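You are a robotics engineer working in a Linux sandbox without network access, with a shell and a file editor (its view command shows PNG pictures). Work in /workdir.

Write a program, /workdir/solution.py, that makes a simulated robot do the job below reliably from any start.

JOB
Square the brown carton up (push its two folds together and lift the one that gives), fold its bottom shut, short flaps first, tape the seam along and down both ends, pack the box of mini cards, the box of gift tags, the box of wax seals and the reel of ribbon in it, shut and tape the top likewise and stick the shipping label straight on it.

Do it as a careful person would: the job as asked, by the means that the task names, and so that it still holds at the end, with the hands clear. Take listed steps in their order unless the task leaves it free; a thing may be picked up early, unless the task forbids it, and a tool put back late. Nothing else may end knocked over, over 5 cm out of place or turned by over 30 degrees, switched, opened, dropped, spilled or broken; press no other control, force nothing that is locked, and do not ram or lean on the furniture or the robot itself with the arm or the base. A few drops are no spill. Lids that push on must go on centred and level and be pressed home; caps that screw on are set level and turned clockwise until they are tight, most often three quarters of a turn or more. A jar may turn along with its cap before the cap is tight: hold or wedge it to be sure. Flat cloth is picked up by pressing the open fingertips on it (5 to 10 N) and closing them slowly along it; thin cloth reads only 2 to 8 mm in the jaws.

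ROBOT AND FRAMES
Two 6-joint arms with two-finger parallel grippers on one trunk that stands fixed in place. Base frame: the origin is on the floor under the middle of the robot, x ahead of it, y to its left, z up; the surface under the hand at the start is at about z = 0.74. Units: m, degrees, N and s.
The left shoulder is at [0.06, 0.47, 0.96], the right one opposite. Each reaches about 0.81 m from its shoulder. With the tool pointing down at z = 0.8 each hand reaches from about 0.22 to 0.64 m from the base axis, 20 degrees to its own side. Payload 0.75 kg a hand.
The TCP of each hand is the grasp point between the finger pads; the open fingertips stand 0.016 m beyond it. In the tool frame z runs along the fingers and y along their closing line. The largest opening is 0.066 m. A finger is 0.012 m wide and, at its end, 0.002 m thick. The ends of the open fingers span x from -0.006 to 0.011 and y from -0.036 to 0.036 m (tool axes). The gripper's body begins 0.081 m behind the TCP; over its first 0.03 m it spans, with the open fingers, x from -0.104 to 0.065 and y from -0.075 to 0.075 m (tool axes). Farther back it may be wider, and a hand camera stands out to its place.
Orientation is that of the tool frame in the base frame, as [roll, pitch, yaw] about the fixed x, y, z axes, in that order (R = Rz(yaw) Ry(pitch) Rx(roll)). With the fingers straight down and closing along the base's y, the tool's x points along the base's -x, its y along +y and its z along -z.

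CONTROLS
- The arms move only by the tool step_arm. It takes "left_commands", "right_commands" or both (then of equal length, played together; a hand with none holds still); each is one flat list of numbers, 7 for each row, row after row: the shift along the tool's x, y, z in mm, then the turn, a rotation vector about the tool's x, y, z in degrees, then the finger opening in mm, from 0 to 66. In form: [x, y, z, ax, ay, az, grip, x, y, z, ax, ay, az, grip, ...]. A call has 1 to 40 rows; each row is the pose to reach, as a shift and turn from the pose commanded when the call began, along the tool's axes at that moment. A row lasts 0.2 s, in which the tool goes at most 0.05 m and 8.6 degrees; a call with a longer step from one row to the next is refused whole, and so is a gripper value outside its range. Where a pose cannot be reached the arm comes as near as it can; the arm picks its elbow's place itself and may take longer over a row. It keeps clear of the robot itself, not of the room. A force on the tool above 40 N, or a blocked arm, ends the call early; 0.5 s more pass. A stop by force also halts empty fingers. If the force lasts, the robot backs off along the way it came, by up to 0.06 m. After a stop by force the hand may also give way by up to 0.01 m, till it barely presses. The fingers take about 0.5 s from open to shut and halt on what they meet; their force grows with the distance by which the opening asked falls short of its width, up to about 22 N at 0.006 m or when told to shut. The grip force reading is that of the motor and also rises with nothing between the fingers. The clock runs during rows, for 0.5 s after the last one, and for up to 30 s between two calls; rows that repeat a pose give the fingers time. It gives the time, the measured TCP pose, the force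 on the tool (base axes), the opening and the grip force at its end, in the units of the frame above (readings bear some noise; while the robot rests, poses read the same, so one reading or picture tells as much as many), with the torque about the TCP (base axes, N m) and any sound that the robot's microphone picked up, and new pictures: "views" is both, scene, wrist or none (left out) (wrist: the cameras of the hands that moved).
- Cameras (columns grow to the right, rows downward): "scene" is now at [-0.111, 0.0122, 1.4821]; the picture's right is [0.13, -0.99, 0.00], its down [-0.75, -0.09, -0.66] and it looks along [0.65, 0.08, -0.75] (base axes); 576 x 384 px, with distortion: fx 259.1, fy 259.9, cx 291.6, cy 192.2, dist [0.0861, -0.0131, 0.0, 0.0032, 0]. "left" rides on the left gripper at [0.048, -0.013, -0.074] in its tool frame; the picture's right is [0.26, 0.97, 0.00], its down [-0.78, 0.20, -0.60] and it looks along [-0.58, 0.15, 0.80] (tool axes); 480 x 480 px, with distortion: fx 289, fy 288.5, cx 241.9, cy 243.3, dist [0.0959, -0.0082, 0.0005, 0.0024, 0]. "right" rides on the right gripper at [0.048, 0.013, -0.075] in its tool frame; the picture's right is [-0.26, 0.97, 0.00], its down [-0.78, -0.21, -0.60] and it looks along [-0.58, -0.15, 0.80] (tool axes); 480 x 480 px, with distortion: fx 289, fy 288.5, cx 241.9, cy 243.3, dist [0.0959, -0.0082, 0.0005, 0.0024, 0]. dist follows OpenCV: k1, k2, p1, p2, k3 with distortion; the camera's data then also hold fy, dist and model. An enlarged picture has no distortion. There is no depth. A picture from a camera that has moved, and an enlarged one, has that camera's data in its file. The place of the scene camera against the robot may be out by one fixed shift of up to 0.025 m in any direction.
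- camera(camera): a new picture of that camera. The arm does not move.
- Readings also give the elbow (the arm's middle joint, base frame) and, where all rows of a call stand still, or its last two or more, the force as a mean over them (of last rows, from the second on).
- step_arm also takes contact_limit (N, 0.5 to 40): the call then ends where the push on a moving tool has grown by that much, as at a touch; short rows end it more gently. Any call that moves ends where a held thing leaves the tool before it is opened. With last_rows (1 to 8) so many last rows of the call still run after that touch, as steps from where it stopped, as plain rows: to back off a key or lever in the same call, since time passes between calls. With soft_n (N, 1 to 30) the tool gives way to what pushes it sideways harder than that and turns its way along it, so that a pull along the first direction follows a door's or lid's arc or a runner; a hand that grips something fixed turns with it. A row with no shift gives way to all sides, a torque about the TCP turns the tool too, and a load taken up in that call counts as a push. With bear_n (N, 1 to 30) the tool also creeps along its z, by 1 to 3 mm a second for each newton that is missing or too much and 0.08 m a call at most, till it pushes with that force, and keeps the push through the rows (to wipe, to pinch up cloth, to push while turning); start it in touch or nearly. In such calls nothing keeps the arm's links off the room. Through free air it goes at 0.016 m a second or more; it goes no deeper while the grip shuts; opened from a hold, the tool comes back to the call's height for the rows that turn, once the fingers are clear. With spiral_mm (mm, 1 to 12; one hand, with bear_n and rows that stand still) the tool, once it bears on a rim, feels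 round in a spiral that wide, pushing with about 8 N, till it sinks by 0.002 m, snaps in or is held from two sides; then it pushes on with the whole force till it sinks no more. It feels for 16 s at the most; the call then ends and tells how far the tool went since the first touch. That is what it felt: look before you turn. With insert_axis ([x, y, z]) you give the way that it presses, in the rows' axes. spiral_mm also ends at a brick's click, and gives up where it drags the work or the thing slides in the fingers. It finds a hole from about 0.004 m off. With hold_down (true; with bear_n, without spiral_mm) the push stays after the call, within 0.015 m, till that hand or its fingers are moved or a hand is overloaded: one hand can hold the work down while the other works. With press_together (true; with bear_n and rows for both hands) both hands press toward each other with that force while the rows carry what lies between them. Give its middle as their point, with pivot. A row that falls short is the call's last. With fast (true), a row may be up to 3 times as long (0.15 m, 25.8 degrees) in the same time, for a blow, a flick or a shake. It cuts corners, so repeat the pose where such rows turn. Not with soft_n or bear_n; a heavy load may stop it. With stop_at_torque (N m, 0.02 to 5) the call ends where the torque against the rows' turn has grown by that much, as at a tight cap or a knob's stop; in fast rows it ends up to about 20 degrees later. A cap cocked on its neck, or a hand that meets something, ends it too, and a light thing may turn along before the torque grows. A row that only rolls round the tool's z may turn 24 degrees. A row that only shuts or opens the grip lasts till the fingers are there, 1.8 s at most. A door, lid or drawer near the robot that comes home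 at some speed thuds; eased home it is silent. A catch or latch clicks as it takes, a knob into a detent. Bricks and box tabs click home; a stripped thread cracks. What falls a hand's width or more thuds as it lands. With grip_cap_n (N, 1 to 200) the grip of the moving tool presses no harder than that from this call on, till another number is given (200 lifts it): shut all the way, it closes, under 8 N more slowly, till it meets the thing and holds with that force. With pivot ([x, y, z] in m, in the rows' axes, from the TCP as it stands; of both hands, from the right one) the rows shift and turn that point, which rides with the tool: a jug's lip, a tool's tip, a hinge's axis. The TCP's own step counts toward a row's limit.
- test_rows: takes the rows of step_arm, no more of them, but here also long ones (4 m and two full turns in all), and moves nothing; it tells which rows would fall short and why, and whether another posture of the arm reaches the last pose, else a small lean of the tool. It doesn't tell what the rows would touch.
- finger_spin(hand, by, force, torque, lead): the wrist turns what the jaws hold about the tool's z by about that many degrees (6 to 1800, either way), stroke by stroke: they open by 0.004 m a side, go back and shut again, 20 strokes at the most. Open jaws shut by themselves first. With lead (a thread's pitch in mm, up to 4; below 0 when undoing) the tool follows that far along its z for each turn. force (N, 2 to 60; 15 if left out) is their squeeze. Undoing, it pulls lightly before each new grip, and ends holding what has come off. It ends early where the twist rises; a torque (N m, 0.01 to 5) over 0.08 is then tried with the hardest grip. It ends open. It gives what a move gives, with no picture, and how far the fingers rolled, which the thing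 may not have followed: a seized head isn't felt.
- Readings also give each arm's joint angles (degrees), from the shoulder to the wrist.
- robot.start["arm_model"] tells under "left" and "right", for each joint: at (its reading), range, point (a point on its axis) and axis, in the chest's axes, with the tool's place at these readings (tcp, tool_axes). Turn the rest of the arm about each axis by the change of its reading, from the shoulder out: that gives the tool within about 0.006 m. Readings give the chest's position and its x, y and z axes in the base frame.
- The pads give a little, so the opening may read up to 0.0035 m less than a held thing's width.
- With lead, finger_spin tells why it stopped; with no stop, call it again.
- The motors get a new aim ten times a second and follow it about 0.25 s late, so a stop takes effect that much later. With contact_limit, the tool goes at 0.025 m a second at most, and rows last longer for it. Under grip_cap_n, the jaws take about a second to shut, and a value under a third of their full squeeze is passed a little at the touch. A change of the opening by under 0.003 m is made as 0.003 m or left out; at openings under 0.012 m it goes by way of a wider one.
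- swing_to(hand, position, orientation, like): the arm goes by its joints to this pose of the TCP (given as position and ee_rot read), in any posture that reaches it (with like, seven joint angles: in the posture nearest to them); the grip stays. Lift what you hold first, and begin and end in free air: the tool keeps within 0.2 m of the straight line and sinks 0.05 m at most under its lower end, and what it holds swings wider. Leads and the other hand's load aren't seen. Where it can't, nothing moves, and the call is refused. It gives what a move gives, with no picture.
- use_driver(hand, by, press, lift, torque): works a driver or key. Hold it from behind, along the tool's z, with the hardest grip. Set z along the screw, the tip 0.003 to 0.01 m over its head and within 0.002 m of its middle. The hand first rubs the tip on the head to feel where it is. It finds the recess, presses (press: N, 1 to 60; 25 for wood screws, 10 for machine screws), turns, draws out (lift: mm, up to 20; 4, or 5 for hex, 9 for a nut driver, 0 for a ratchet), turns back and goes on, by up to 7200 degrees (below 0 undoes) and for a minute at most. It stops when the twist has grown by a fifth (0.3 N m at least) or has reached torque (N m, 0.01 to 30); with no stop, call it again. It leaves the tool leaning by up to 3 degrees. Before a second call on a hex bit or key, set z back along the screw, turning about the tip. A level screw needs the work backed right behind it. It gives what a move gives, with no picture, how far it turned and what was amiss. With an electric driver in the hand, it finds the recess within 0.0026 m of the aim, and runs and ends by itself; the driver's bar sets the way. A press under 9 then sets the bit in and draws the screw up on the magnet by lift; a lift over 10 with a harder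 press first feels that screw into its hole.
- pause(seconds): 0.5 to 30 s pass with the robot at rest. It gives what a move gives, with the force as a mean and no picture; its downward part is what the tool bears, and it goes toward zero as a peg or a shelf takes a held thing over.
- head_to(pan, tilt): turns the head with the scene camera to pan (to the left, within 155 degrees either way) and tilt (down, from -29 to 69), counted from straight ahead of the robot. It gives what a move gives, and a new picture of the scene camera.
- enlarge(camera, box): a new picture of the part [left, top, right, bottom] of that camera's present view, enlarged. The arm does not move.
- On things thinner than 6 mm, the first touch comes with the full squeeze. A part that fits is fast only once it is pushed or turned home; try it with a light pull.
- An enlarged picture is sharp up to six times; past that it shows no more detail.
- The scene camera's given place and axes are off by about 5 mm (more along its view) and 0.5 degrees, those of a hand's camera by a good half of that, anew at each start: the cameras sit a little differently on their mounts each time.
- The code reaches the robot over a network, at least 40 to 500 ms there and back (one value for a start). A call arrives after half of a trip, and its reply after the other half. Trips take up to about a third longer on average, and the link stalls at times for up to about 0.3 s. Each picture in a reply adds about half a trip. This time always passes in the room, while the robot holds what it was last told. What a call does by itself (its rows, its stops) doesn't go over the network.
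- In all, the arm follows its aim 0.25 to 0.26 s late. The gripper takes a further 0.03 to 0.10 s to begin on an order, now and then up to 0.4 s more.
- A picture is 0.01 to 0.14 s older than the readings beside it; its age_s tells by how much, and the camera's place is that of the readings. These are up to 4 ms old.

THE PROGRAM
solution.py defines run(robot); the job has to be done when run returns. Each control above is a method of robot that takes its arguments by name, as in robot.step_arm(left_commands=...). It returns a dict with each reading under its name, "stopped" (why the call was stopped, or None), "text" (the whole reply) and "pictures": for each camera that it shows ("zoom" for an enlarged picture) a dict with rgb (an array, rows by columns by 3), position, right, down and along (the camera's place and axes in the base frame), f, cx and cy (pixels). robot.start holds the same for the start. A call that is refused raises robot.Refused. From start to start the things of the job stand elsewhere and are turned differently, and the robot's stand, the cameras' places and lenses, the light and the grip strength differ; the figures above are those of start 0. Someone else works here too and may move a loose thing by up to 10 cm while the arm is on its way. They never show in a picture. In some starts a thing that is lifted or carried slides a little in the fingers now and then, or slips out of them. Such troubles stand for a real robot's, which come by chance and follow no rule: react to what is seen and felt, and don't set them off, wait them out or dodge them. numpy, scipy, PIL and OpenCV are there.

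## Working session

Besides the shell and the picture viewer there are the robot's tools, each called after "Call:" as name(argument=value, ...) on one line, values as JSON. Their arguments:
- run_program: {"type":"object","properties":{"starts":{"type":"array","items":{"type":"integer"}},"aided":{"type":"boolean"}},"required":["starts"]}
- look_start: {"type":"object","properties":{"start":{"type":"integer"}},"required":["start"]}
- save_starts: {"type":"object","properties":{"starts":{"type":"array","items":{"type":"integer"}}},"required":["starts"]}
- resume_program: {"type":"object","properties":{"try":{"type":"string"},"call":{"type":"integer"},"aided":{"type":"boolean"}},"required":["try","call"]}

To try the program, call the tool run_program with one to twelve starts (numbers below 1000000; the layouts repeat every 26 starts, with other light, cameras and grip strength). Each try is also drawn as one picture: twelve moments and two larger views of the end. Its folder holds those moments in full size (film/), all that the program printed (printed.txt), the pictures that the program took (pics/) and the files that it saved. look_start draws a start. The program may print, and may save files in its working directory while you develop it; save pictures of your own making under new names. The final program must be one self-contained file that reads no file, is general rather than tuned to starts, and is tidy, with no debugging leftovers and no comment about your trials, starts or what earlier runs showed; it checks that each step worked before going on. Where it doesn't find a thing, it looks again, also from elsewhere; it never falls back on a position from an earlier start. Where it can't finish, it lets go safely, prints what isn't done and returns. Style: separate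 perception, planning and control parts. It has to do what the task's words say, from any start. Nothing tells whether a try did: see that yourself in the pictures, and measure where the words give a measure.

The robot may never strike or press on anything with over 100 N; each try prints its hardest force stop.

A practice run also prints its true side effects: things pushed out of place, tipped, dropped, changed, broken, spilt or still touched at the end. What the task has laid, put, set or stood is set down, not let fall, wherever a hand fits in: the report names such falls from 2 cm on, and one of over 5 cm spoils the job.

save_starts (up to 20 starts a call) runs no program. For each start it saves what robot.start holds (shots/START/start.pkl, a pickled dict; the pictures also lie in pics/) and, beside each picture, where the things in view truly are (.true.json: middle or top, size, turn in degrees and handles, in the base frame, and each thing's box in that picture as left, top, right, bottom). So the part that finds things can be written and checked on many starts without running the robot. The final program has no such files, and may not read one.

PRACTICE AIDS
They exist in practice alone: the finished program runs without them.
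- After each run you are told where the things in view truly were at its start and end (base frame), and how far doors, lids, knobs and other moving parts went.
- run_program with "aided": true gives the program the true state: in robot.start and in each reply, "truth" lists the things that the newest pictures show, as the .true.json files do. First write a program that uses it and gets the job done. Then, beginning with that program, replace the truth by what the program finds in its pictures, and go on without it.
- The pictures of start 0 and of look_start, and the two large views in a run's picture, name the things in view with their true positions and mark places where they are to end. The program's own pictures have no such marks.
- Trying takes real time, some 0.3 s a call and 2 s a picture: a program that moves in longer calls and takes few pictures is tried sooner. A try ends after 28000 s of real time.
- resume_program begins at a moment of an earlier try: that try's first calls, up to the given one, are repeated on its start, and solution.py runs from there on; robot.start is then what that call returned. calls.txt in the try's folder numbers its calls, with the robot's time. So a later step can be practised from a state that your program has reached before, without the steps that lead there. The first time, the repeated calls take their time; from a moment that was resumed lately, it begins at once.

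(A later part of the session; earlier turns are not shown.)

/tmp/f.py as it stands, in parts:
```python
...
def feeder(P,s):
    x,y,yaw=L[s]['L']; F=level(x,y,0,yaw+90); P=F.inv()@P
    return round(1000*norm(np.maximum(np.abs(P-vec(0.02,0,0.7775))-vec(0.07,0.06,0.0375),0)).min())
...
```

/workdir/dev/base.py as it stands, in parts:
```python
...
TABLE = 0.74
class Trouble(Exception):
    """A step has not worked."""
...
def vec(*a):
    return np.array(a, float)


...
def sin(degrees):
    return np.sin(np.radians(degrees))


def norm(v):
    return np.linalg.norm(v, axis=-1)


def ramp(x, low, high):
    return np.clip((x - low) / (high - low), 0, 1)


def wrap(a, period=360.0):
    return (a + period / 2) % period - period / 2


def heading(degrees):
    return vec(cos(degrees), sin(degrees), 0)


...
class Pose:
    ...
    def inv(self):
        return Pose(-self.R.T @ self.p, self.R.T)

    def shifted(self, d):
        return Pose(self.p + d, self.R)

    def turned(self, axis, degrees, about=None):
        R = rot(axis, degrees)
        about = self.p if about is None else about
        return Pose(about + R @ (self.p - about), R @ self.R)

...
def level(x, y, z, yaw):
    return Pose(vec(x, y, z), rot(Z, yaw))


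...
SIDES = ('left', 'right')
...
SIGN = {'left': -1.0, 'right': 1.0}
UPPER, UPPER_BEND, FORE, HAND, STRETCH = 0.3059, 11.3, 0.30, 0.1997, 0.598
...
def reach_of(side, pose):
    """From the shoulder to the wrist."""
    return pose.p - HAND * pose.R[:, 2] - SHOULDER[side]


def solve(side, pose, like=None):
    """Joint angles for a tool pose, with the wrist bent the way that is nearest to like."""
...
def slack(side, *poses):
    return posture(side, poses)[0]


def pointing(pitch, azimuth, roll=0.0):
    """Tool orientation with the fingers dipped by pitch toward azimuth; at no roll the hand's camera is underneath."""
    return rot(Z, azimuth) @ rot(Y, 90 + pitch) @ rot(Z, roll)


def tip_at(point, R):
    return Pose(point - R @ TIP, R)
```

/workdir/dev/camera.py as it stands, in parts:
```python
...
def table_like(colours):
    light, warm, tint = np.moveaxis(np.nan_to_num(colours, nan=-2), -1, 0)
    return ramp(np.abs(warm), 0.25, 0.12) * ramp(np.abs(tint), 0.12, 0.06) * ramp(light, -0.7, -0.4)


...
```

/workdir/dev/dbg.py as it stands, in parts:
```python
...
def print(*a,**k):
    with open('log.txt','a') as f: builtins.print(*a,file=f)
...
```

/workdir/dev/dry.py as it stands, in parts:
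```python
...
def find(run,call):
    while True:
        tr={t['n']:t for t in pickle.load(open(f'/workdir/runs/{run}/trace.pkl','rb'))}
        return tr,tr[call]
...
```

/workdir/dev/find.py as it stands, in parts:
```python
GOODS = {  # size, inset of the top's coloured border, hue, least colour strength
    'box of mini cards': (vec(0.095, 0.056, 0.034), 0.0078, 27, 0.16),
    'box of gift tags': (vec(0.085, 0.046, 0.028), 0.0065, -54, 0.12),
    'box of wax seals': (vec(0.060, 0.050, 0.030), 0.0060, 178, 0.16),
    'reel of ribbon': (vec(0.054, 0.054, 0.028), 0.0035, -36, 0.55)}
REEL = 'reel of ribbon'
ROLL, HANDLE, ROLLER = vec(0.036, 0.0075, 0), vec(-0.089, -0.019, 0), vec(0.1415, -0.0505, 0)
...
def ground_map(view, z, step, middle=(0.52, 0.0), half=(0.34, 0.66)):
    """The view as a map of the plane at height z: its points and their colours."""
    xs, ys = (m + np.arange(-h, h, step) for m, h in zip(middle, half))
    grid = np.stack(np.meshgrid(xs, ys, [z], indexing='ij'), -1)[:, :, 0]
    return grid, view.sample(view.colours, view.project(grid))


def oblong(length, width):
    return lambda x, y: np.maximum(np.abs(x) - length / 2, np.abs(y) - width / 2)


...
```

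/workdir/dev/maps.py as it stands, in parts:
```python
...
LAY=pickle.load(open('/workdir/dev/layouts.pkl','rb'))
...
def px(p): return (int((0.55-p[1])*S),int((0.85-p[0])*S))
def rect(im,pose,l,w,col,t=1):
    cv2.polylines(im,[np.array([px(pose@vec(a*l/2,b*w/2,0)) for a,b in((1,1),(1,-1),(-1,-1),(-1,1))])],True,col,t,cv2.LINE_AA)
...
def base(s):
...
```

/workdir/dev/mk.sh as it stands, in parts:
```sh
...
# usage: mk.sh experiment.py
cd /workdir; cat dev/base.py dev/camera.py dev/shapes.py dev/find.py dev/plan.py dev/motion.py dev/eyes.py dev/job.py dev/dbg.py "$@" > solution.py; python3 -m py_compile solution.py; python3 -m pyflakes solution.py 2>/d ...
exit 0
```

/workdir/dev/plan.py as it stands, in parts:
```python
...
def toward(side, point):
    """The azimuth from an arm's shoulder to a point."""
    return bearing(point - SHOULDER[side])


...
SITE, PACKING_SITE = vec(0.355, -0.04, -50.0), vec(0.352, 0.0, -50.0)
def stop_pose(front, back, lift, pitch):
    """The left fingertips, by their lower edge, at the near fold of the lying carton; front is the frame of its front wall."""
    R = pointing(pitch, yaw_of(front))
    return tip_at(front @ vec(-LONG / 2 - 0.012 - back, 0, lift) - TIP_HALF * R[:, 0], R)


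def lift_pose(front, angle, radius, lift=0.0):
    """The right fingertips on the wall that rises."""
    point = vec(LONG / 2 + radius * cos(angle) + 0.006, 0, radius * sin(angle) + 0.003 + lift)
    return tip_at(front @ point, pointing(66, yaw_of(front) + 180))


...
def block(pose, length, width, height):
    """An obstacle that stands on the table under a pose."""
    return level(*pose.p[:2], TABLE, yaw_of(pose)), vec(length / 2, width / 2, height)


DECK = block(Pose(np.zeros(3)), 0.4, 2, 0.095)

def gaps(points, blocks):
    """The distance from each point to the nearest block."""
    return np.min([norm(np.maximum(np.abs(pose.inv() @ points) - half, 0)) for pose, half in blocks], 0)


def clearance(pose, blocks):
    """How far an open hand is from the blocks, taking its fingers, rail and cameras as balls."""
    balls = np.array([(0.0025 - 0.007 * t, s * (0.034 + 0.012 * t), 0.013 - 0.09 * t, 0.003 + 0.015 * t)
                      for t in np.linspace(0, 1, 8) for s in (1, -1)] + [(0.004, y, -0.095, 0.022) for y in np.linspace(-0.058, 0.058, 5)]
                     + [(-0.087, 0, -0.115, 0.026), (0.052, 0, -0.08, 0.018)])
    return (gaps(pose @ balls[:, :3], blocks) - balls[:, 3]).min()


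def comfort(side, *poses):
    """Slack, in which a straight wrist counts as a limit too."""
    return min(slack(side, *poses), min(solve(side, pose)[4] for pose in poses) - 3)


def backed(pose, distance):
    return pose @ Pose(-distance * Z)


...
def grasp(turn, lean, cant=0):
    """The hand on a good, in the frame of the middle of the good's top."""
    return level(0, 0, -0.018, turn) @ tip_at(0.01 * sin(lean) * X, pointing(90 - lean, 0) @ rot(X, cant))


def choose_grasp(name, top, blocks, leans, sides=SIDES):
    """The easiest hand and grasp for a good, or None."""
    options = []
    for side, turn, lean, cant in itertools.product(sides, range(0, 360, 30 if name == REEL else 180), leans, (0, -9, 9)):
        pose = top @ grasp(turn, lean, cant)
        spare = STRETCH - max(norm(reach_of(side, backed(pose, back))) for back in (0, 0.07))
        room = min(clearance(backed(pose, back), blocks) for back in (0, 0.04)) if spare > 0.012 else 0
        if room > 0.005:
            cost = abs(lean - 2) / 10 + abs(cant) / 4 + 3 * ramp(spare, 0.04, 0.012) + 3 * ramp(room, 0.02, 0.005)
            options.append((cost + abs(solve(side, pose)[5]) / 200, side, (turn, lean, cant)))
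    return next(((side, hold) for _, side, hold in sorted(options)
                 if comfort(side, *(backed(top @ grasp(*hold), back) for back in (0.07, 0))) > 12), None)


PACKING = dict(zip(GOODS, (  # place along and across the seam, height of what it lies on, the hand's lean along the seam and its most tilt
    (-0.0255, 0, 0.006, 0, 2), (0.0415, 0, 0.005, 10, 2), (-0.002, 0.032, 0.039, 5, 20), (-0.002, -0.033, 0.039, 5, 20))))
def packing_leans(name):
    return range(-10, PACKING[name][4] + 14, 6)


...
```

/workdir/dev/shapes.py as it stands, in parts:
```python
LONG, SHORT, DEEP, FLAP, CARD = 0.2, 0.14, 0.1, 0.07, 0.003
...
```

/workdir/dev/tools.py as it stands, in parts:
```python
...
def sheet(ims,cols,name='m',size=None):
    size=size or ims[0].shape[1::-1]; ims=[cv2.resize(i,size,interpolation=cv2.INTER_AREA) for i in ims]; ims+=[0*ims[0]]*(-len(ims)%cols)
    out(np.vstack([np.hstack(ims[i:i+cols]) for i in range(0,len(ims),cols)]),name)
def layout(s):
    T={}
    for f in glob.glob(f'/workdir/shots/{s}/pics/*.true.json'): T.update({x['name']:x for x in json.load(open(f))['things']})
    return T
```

View /workdir/out/m.png

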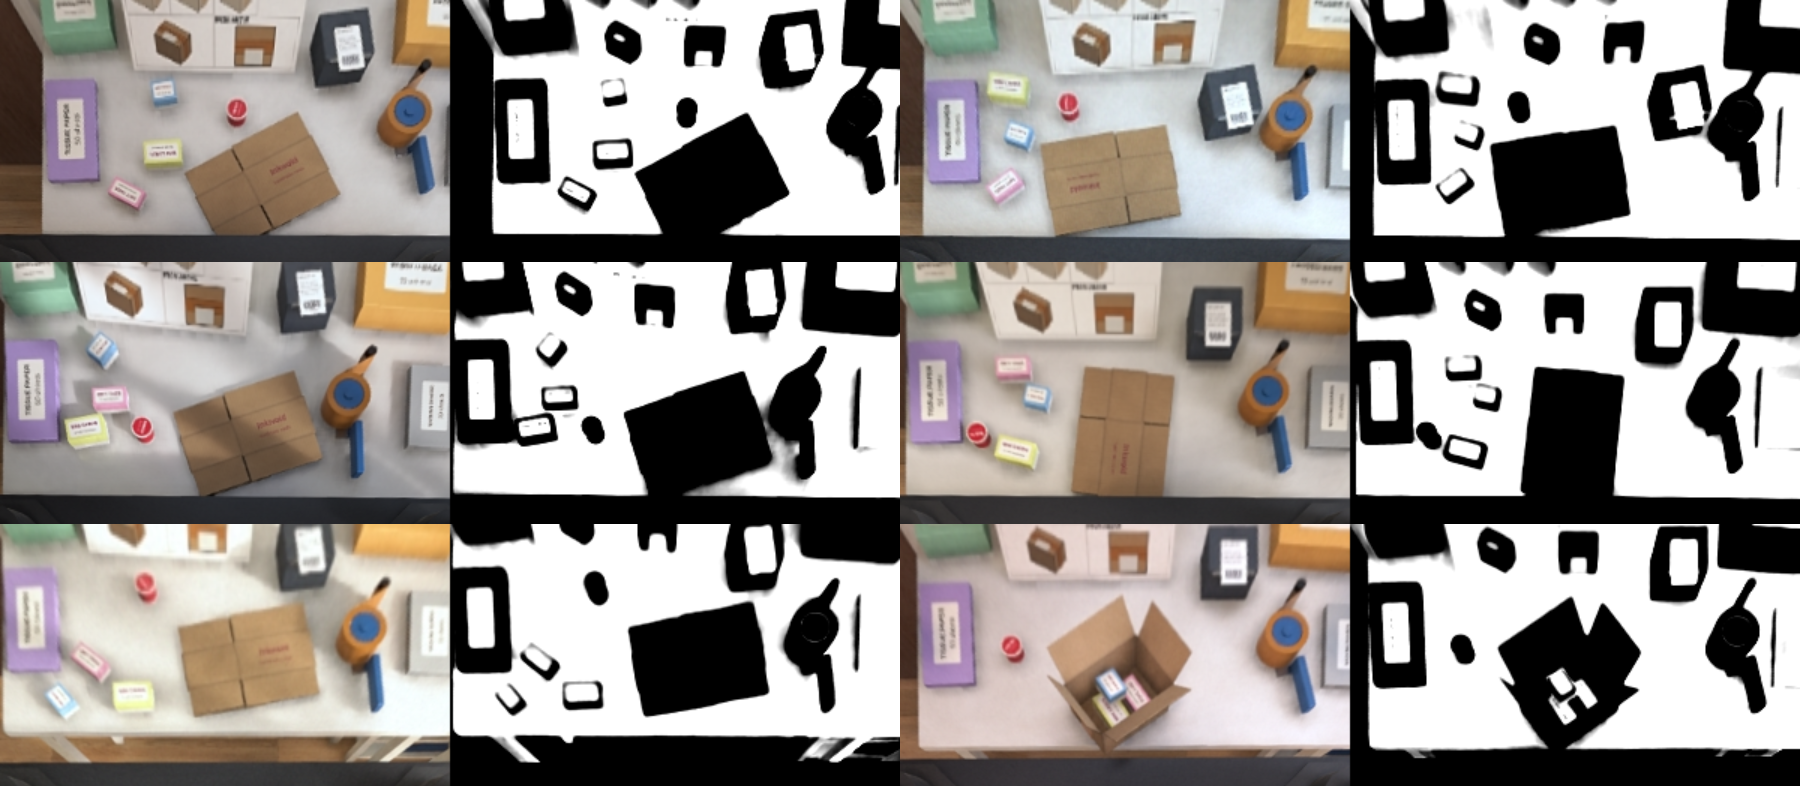

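```bash
cd /workdir; python3 - <<'E'
import re
p=open('dev/plan.py').read()
p=p.replace('''def gaps(points, blocks):''','''def good_block(name, top):
    return block(top, *GOODS[name][0] * ((0.9, 0.9, 1) if name == REEL else 1))


def tool_blocks(gun, label):
    """The tape gun and the label's feeder."""
    return [block(gun @ Pose(HANDLE), 0.134, 0.024, 0.046), block(gun @ Pose(0.067 * X), 0.174, 0.125, 0.058),
            block(label @ Pose(0.021 * X), 0.142, 0.12, 0.076)]


def open_carton_blocks(rim):
    return [block(rim, LONG + 0.09, SHORT, 0.165), block(rim, LONG, SHORT + 0.13, 0.15)]


def outline(pose, half):
    """Points round the foot of a block."""
    t, one = np.linspace(-1, 1, 13), np.ones(13)
    return pose @ (np.column_stack([np.r_[t, t, one, -one], np.r_[one, -one, t, t], np.zeros(52)]) * half)


def gaps(points, blocks):''')
a=p.index('def choose_grasp'); b=p.index('PACKING = dict')
p=p[:a]+'''def grasps(name, top, blocks, leans):
    """The hands and holds that can take a good, the easiest first."""
    options = []
    for side, turn, lean, cant in itertools.product(SIDES, range(0, 360, 30 if name == REEL else 180), leans, (0, -9, 9)):
        pose = top @ grasp(turn, lean, cant)
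        spare = STRETCH - max(norm(reach_of(side, backed(pose, back))) for back in (0, 0.07))
        room = min(clearance(backed(pose, back), blocks) for back in (0, 0.04)) if spare > 0.012 else 0
        if room > 0.005:
            cost = abs(lean - 2) / 10 + abs(cant) / 4 + 3 * ramp(spare, 0.04, 0.012) + 3 * ramp(room, 0.02, 0.005)
            options.append((cost + abs(solve(side, pose)[5]) / 200, side, (turn, lean, cant)))
    return ((side, hold) for _, side, hold in sorted(options) if at_ease(side, top @ grasp(*hold)))


def at_ease(side, pose):
    return comfort(side, backed(pose, 0.07), pose) > 12


'''+p[b:]
p+='''

def packing_grasp(name, top, blocks):
    """The hand and hold for a good that also suit the carton's inside, or None."""
    carton = open_carton_blocks(level(*PACKING_SITE[:2], 0, PACKING_SITE[2]))
    return next(grasps(name, top, blocks + carton, packing_leans(name)), None)


def plan_move(name, top, blocks, room, bare):
    """A hand, a hold and a free place for a good outside a room, if it can be one from which it can be packed; or None."""
    holds = list(itertools.islice(grasps(name, top, blocks, range(-10, 45, 6)), 6))
    spots = []
    for x, y, turn in itertools.product(np.arange(0.25, 0.6, 0.015), np.arange(-0.3, 0.48, 0.015), range(-90, 90, 30)):
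        spot = level(x, y, top.p[2], turn)
        foot = outline(*good_block(name, spot))
        if bare(foot).min() > 0.008 and gaps(foot, room).min() > 0.018:
            near = gaps(foot, blocks).min()
            spots += [(ramp(near, 0.04, 0.015) + norm(spot.p - vec(0.3, 0.38, top.p[2])), spot)] * int(near > 0.015)
    spots.sort(key=lambda spot: spot[0])
    for choosy in (True, False):
        for (_, spot), (side, hold), turn in itertools.product(spots, holds, (0, 180)):
            pose = spot.turned(Z, turn) @ grasp(*hold)
            if norm(reach_of(side, pose)) < 0.58 and clearance(pose, blocks) > 0.005 and abs(solve(side, pose)[5]) < 110 \\
                    and at_ease(side, pose) and (not choosy or packing_grasp(name, spot, blocks)):
                return side, hold, pose
    return None


def pressing(side, points):
    """The shut fingertips along these points, as steep as reach allows; or None."""
    for pitch in range(65, 34, -5):
        way = [tip_at(point, pointing(pitch, toward(side, points[0]))) for point in points]
        if max(norm(reach_of(side, pose)) for pose in way) < 0.575:
            return way
    return None


def plan_pull(name, top, blocks):
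    """A hand and its way to drag a good that can't be grasped to where it can; or None."""
    for length, side, turn in itertools.product((0.04, 0.07, 0.1, 0.14), SIDES, (0, 25, -25, 50, -50, 90, -90)):
        tops = [top.shifted(-d * heading(toward(side, top.p) + turn)) for d in np.linspace(0, length, 5)]
        way = pressing(side, [pose.p for pose in tops])
        if way and min(gaps(outline(*good_block(name, pose)), blocks).min() for pose in tops[1:]) > 0.005 \\
                and min(clearance(pose, blocks) for pose in way) > -0.01 and next(grasps(name, tops[-2], blocks, range(2, 45, 6)), None):
            return side, way
    return None


def front_of(place):
    """The frame of the flat carton's front wall."""
    return level(place[0], place[1], TABLE, place[2]) @ Pose(-SHORT / 2 * X)


def flat_block(place):
    return block(front_of(place) @ Pose(SHORT / 2 * X), LONG + SHORT + 0.005, DEEP + 2 * FLAP + 0.005, 0.012)


def working_room(way):
    """What has to be clear of goods to slide the flat carton along a way, square it at its end, and turn it over on the site."""
    front = front_of(way[-1])
    return [flat_block(place) for place in way] + [block(front @ Pose(-0.12 * X), 0.045, 0.25, 0.1),
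                                                   block(front @ Pose(-0.17 * X), 0.16, 0.16, 0.1),
                                                   block(level(0.375, -0.01, 0, 0), 0.26, 0.24, 0.1)]


def plan_squaring(place, goods, tools):
    """The way of the flat carton to a place that suits squaring, and the goods that have to go first."""
    best, span, options = vec(0.42, -0.08, -85), vec(0.04, 0.06, 15), []
    feet = {name: outline(*good_block(name, top)) for name, top in goods.items()}
    for end in [place] + [best + span * step for step in itertools.product((-1, 0, 1), (-1, -0.5, 0, 0.5, 1), (-1, 0, 1))]:
        front, stay = front_of(end), end is place
        margin, off = 0.003 if stay else 0.012, (end - best) / span
        hands = {'left': [stop_pose(front, 0, 0, 73)], 'right': [lift_pose(front, 0, 0.155), lift_pose(front, 140, 0.12)]}
        if np.abs(off).max() > 1.25 or clearance(hands['right'][0], tools) < margin or min(slack(s, *hands[s]) for s in SIDES) < 12:
            continue
        move = vec(*(end - place)[:2], wrap(end[2] - place[2]))
        for bulge in [vec(0, 0, 0)] if stay else itertools.product((0, 0.04), (0, 0.04, 0.08), [0]):
            way = [end] if stay else [place + t * move + sin(180 * t) * vec(*bulge) for t in np.linspace(0, 1, 9)]
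            edges = np.concatenate([outline(*flat_block(step)) for step in way[2:] or way])
            tight = ramp(min(gaps(edges, tools).min(), edges[:, 0].min() - 0.19), margin, -0.01)
            room = working_room(way)
            moved = [name for name, foot in feet.items() if gaps(foot, room).min() < margin]
            effort = 0.0 if stay else 0.4 + 2 * norm(move[:2]) + abs(move[2]) / 200 + 3 * norm(bulge)
            options.append((effort + 20 * tight + sum(0.6 + 3 * ramp(goods[name].p[1], 0.1, 0) for name in moved) + 0.15 * off @ off, way, moved))
    if not options:
        raise Trouble('there is no room to square the carton')
    return min(options, key=lambda option: option[0])[1:]


def plan_slide(way):
    """The ways of both hands, pressing on the flat carton, for as much of its way as one stroke can do."""
    way = [place for place in way if abs(place[2] - way[0][2]) < 55]
    middle = (way[0][2] + way[-1][2]) / 2
    return {s: pressing(s, [vec(*place[:2], TABLE + 0.0115) - SIGN[s] * 0.1 * heading(90 + place[2] - middle) for place in way]) for s in SIDES}
'''
open('dev/plan.py','w').write(p)
f=open('dev/find.py').read()
f=f.replace('''def oblong(length, width):''','''def bare_table(view):
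    """A function that tells how far points lie inside the bare part of the table's top."""
    grid, colours = ground_map(view, TABLE, 0.004)
    _, labels, stats, _ = cv2.connectedComponentsWithStats(np.uint8(table_like(colours) > 0.3), connectivity=4)
    inside = 0.004 * cv2.distanceTransform(np.uint8(labels == 1 + stats[1:, cv2.CC_STAT_AREA].argmax()), cv2.DIST_L2, 3)
    return lambda points: map_coordinates(inside, ((points - grid[0, 0])[:, :2] / 0.004).T, order=1)


def oblong(length, width):''')
open('dev/find.py','w').write(f)
E
cat > /tmp/tidy.py <<'E'
exec(open('/workdir/dev/maps.py').read().split("if __name__")[0])
import time
from multiprocessing import Pool
def sim(s):
    T=LAY[s]; im=base(s); o=[]
    goods={n:level(t[0],t[1],TABLE+GOODS[n][0][2],t[2]) for n,t in zip(GOODS,T['goods'])}
    tools=tool_blocks(level(T['G'][0],T['G'][1],0,T['G'][2]),level(T['L'][0],T['L'][1],0,T['L'][2]+90))
    t=layout(s).get('pack of tissue paper'); tis=block(level(*t['centre'],t['yaw']) if t else level(0.5,0.42,0,0),0.26,0.13,0.016)
    place=vec(*T['C'])
    if s==11: place[2]=wrap(place[2]+180)
    def bare_for(extra):
        B=[tis]+extra+[good_block(n,t) for n,t in goods.items()]+tools
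        return lambda P: np.minimum(np.minimum(gaps(P,B),P[:,0]-(0.285 if s==9 else 0.235)),(tis[0].p[1]+0.065)-P[:,1])
    t0=time.time()
    for k in range(14):
        way,moved=plan_squaring(place,goods,tools)
        if moved:
            for n in moved:
                blocks=[DECK,flat_block(place)]+tools+[good_block(m,t) for m,t in goods.items() if m!=n]
                r=plan_move(n,goods[n],blocks,working_room(way),bare_for([flat_block(place)]))
                if r: break
            if not r: o.append('STUCK'+str(moved)); break
            new=r[2]@grasp(*r[1]).inv(); cv2.line(im,px(goods[n].p),px(new.p),(0,160,0)); goods[n]=new; rect(im,new,*GOODS[n][0][:2],(0,160,0)); o.append(f'{n.split()[-1]}{r[0][0]}{r[1][1:]}')
        elif len(way)>1:
            w=plan_slide(way); n=len(w['left']) if w['left'] and w['right'] else 0
            if not n: o.append('NOSLIDE'); break
            place=way[n-1].copy(); place[2]=wrap(place[2]); o.append(f'slide{np.round(place,2).tolist()}')
        else: break
    rect(im,level(place[0],place[1],0,place[2]),0.34,0.24,(0,160,0),1)
    o.append('|'); carton=open_carton_blocks(level(0.352,0,0,-50))
    for n in list(GOODS):
        for k in range(4):
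            blocks=[DECK]+tools+[good_block(m,t) for m,t in goods.items() if m!=n]
            r=packing_grasp(n,goods[n],blocks)
            if r: o.append(f'{r[0][0]}{r[1][1]}'); goods.pop(n); break
            r=plan_move(n,goods[n],blocks+carton,carton,bare_for(carton))
            if r: new=r[2]@grasp(*r[1]).inv(); o.append(f'{n.split()[-1]}{r[0][0]}{r[1][1:]}')
            else:
                r=plan_pull(n,goods[n],blocks+carton)
                if not r: o.append('STUCK '+n); goods.pop(n); break
                new=goods[n].shifted(r[1][-1].p-r[1][0].p); o.append('pull '+n.split()[-1])
            cv2.line(im,px(goods[n].p),px(new.p),(0,190,190)); goods[n]=new; rect(im,new,*GOODS[n][0][:2],(0,190,190))
    return f'{s} {time.time()-t0:.0f}s '+' '.join(o),im
R=Pool(8).map(sim,range(26))
for r in R: print(r[0])
sheet([r[1] for r in R],5)
E
nproc; OMP_NUM_THREADS=1 timeout 550 python3 /tmp/tidy.py
```

```text
2multiprocessing.pool.RemoteTraceback: 
"""
Traceback (most recent call last):
  File "/tmp/tidy.py", line 16, in sim
    way,moved=plan_squaring(place,goods,tools)
              ~~~~~~~~~~~~~^^^^^^^^^^^^^^^^^^^
  File "<string>", line 919, in plan_squaring
Trouble: there is no room to square the carton
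"""

The above exception was the direct cause of the following exception:

Traceback (most recent call last):
  File "/tmp/tidy.py", line 44, in <module>
    R=Pool(8).map(sim,range(26))
Trouble: there is no room to square the carton
```

View /workdir/out/m.png

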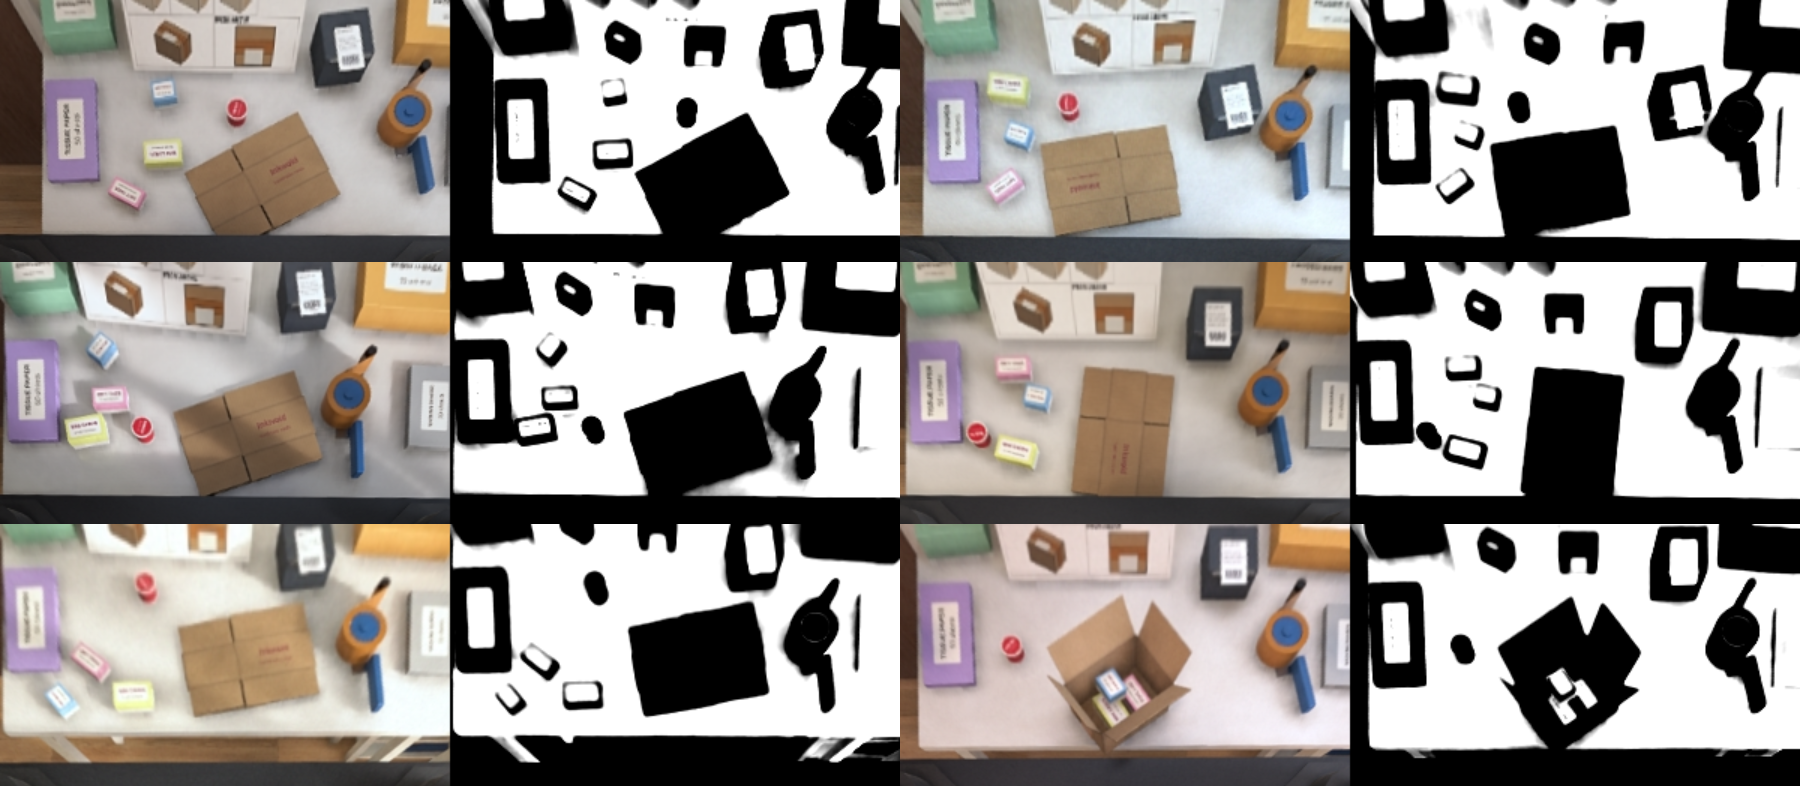

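```bash
cd /workdir; cat > /tmp/t2.py <<'E'
exec(open('/workdir/dev/maps.py').read().split("if __name__")[0])
for s in (6,7,10,20,22):
    T=LAY[s]; tools=tool_blocks(level(T['G'][0],T['G'][1],0,T['G'][2]),level(T['L'][0],T['L'][1],0,T['L'][2]+90)); print(s)
    for x,yaw in ((0.38,-100),(0.38,-85),(0.42,-100),(0.42,-85),(0.46,-85)):
        print('  ',x,yaw,[(y,round(1000*clearance(lift_pose(front_of(vec(x,y,yaw)),0,0.155),tools))) for y in (-0.11,-0.08,-0.05,-0.02,0.01,0.04)])
for x in (0.38,0.42,0.46):
  for yaw in (-100,-85,-70):
    print(x,yaw,[(y,round(slack('left',stop_pose(front_of(vec(x,y,yaw)),0,0,73))),round(slack('right',lift_pose(front_of(vec(x,y,yaw)),0,0.155),lift_pose(front_of(vec(x,y,yaw)),140,0.12)))) for y in (-0.14,-0.11,-0.08,-0.05,-0.02,0.01,0.04)])
E
python3 /tmp/t2.py
```

```text
6
   0.38 -100 [(-0.11, 32), (-0.08, 43), (-0.05, 41), (-0.02, 36), (0.01, 31), (0.04, 30)]
   0.38 -85 [(-0.11, 0), (-0.08, -5), (-0.05, -11), (-0.02, -14), (0.01, -4), (0.04, 12)]
   0.42 -100 [(-0.11, 19), (-0.08, 13), (-0.05, 8), (-0.02, 2), (0.01, -2), (0.04, 8)]
   0.42 -85 [(-0.11, -14), (-0.08, -14), (-0.05, -14), (-0.02, -14), (0.01, -14), (0.04, -18)]
   0.46 -85 [(-0.11, -14), (-0.08, -14), (-0.05, -18), (-0.02, -18), (0.01, -18), (0.04, -18)]
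7
   0.38 -100 [(-0.11, -3), (-0.08, -2), (-0.05, -3), (-0.02, 8), (0.01, 29), (0.04, 47)]
   0.38 -85 [(-0.11, -12), (-0.08, -12), (-0.05, -12), (-0.02, -5), (0.01, -5), (0.04, 7)]
   0.42 -100 [(-0.11, -12), (-0.08, -12), (-0.05, -12), (-0.02, 5), (0.01, 5), (0.04, 16)]
   0.42 -85 [(-0.11, -12), (-0.08, -12), (-0.05, -12), (-0.02, -5), (0.01, -5), (0.04, 6)]
   0.46 -85 [(-0.11, -12), (-0.08, -12), (-0.05, -12), (-0.02, -5), (0.01, -5), (0.04, 5)]
10
   0.38 -100 [(-0.11, 20), (-0.08, 40), (-0.05, 54), (-0.02, 75), (0.01, 96), (0.04, 118)]
   0.38 -85 [(-0.11, 12), (-0.08, 7), (-0.05, 12), (-0.02, 35), (0.01, 63), (0.04, 88)]
   0.42 -100 [(-0.11, 6), (-0.08, 27), (-0.05, 31), (-0.02, 49), (0.01, 73), (0.04, 99)]
   0.42 -85 [(-0.11, 7), (-0.08, 7), (-0.05, 9), (-0.02, 31), (0.01, 46), (0.04, 65)]
   0.46 -85 [(-0.11, 3), (-0.08, 7), (-0.05, 3), (-0.02, 17), (0.01, 35), (0.04, 39)]
20
   0.38 -100 [(-0.11, 33), (-0.08, 31), (-0.05, 35), (-0.02, 47), (0.01, 67), (0.04, 91)]
   0.38 -85 [(-0.11, -12), (-0.08, -3), (-0.05, 16), (-0.02, 11), (0.01, 30), (0.04, 56)]
   0.42 -100 [(-0.11, 2), (-0.08, -3), (-0.05, 20), (-0.02, 34), (0.01, 52), (0.04, 75)]
   0.42 -85 [(-0.11, -12), (-0.08, -12), (-0.05, -5), (-0.02, -5), (0.01, 13), (0.04, 38)]
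   0.46 -85 [(-0.11, -12), (-0.08, -12), (-0.05, -9), (-0.02, -5), (0.01, -2), (0.04, 21)]
22
   0.38 -100 [(-0.11, -9), (-0.08, -2), (-0.05, 7), (-0.02, 9), (0.01, 22), (0.04, 32)]
   0.38 -85 [(-0.11, -12), (-0.08, -12), (-0.05, -12), (-0.02, -12), (0.01, 2), (0.04, -1)]
   0.42 -100 [(-0.11, -10), (-0.08, -12), (-0.05, -12), (-0.02, -12), (0.01, 4), (0.04, 27)]
   0.42 -85 [(-0.11, -12), (-0.08, -12), (-0.05, -12), (-0.02, -12), (0.01, -5), (0.04, -5)]
   0.46 -85 [(-0.11, -12), (-0.08, -12), (-0.05, -12), (-0.02, -12), (0.01, -5), (0.04, -5)]
0.38 -100 [(-0.14, 20, 41), (-0.11, 24, 39), (-0.08, 27, 35), (-0.05, 30, 31), (-0.02, 32, 27), (0.01, 34, 21), (0.04, 36, 14)]
0.38 -85 [(-0.14, 27, 41), (-0.11, 31, 38), (-0.08, 33, 34), (-0.05, 36, 30), (-0.02, 39, 26), (0.01, 41, 20), (0.04, 43, 13)]
0.38 -70 [(-0.14, 31, 34), (-0.11, 34, 33), (-0.08, 37, 32), (-0.05, 40, 29), (-0.02, 42, 24), (0.01, 45, 19), (0.04, 47, 11)]
0.42 -100 [(-0.14, 15, 37), (-0.11, 19, 34), (-0.08, 22, 30), (-0.05, 25, 26), (-0.02, 28, 21), (0.01, 30, 15), (0.04, 32, -5)]
0.42 -85 [(-0.14, 23, 36), (-0.11, 27, 33), (-0.08, 30, 29), (-0.05, 32, 25), (-0.02, 35, 20), (0.01, 37, 13), (0.04, 39, -14)]
0.42 -70 [(-0.14, 27, 29), (-0.11, 31, 28), (-0.08, 34, 27), (-0.05, 37, 24), (-0.02, 39, 18), (0.01, 42, 11), (0.04, 44, -25)]
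0.46 -100 [(-0.14, 7, 32), (-0.11, 12, 29), (-0.08, 16, 25), (-0.05, 19, 20), (-0.02, 22, 14), (0.01, 25, -8), (0.04, 27, -54)]
0.46 -85 [(-0.14, 18, 31), (-0.11, 22, 27), (-0.08, 25, 23), (-0.05, 28, 18), (-0.02, 30, 12), (0.01, 33, -18), (0.04, 34, -63)]
0.46 -70 [(-0.14, 24, 23), (-0.11, 27, 22), (-0.08, 30, 21), (-0.05, 33, 17), (-0.02, 36, 9), (0.01, 38, -31), (0.04, 40, -75)]
```

```bash
cd /workdir; python3 - <<'E'
p=open('dev/plan.py').read()
p=p.replace("vec(0.42, -0.08, -85), vec(0.04, 0.06, 15), []","vec(0.415, -0.06, -88), vec(0.04, 0.08, 20), []")
p=p.replace("itertools.product((-1, 0, 1), (-1, -0.5, 0, 0.5, 1), (-1, 0, 1))]","itertools.product((-1, 0, 1), np.linspace(-1, 1, 7), np.linspace(-1, 1, 5))]")
open('dev/plan.py','w').write(p)
E
sed -i 's/Pool(8)/Pool(2)/' /tmp/tidy.py; OMP_NUM_THREADS=1 timeout 570 python3 /tmp/tidy.py
```

```text
0 21s cardsl(2, 0) ribbonr(32, 0) slide[0.38, -0.11, -98.0] | l2 l2 l20 r32
1 30s cardsl(2, 0) ribbonl(8, 0) STUCK['box of wax seals'] | l2 l2 STUCK box of wax seals l2
2 11s cardsl(2, 0) slide[0.42, -0.03, -108.0] | l2 pull tags l-4 l2 l2
3 37s tagsl(2, 0) ribbonl(8, 0) STUCK['box of mini cards'] | pull cards cardsr(20, 9) r8 l2 l-10 l2
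4 20s cardsl(2, 0) tagsr(44, 9) | l2 STUCK box of gift tags l2 l32
5 18s cardsl(2, 0) tagsl(2, 0) slide[0.42, -0.03, -88.0] | l2 l2 STUCK box of wax seals l8
6 29s cardsl(2, 0) sealsl(2, 0) STUCK['box of gift tags', 'reel of ribbon'] | l2 l2 l-4 l8
7 14s cardsl(2, 0) tagsl(8, 0) ribbonl(2, 0) slide[0.38, -0.01, -98.0] | l2 l8 l2 l2
8 11s cardsl(2, 0) slide[0.42, -0.14, -98.0] | l2 l-4 l2 l20
9 9s cardsl(2, 0) slide[0.42, -0.06, -88.0] | l2 l2 l2 l32
10 3s slide[0.42, -0.11, -108.0] | l2 l2 l2 l8
11 19s cardsl(2, 0) tagsl(14, 0) slide[0.41, -0.12, -75.12] slide[0.42, -0.11, -68.0] | l2 l2 l2 l-10
12 9s sealsl(2, 0) slide[0.42, -0.11, -98.0] | l2 l2 l2 l14
13 14s tagsl(2, 0) ribbonl(2, 0) | l2 l2 l8 l2
14 10s cardsl(2, 0) | l2 l2 l2 l32
15 3s slide[0.38, -0.09, -98.0] | l2 l2 l2 l20
16 4s slide[0.42, -0.09, -98.0] | l-4 l2 l2 l2
17 16s cardsl(2, 0) tagsl(2, 0) slide[0.42, -0.06, -88.0] | l2 l2 l8 l2
18 14s cardsl(2, 0) tagsl(2, 0) | l2 l2 l2 l14
19 11s STUCK['box of mini cards'] | STUCK box of mini cards l2 l20 l2
20 7s cardsl(2, 0) slide[0.38, -0.06, -88.0] | l2 l2 l2 l8
21 20s sealsl(8, 0) ribbonl(2, 0) slide[0.42, -0.09, -88.0] | l14 l2 l2 l-10
22 10s sealsl(2, 0) ribbonl(2, 0) slide[0.42, 0.02, -98.0] | l2 l2 l2 l2
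23 13s cardsl(2, 0) sealsl(2, 0) slide[0.41, -0.0, -59.75] slide[0.38, -0.01, -78.0] | l2 l2 l2 l2
24 18s cardsl(2, 0) tagsl(2, 0) slide[0.42, -0.11, -78.0] | l2 l2 l8 l32
25 8s cardsl(2, 0) | l2 l8 l2 l32
```

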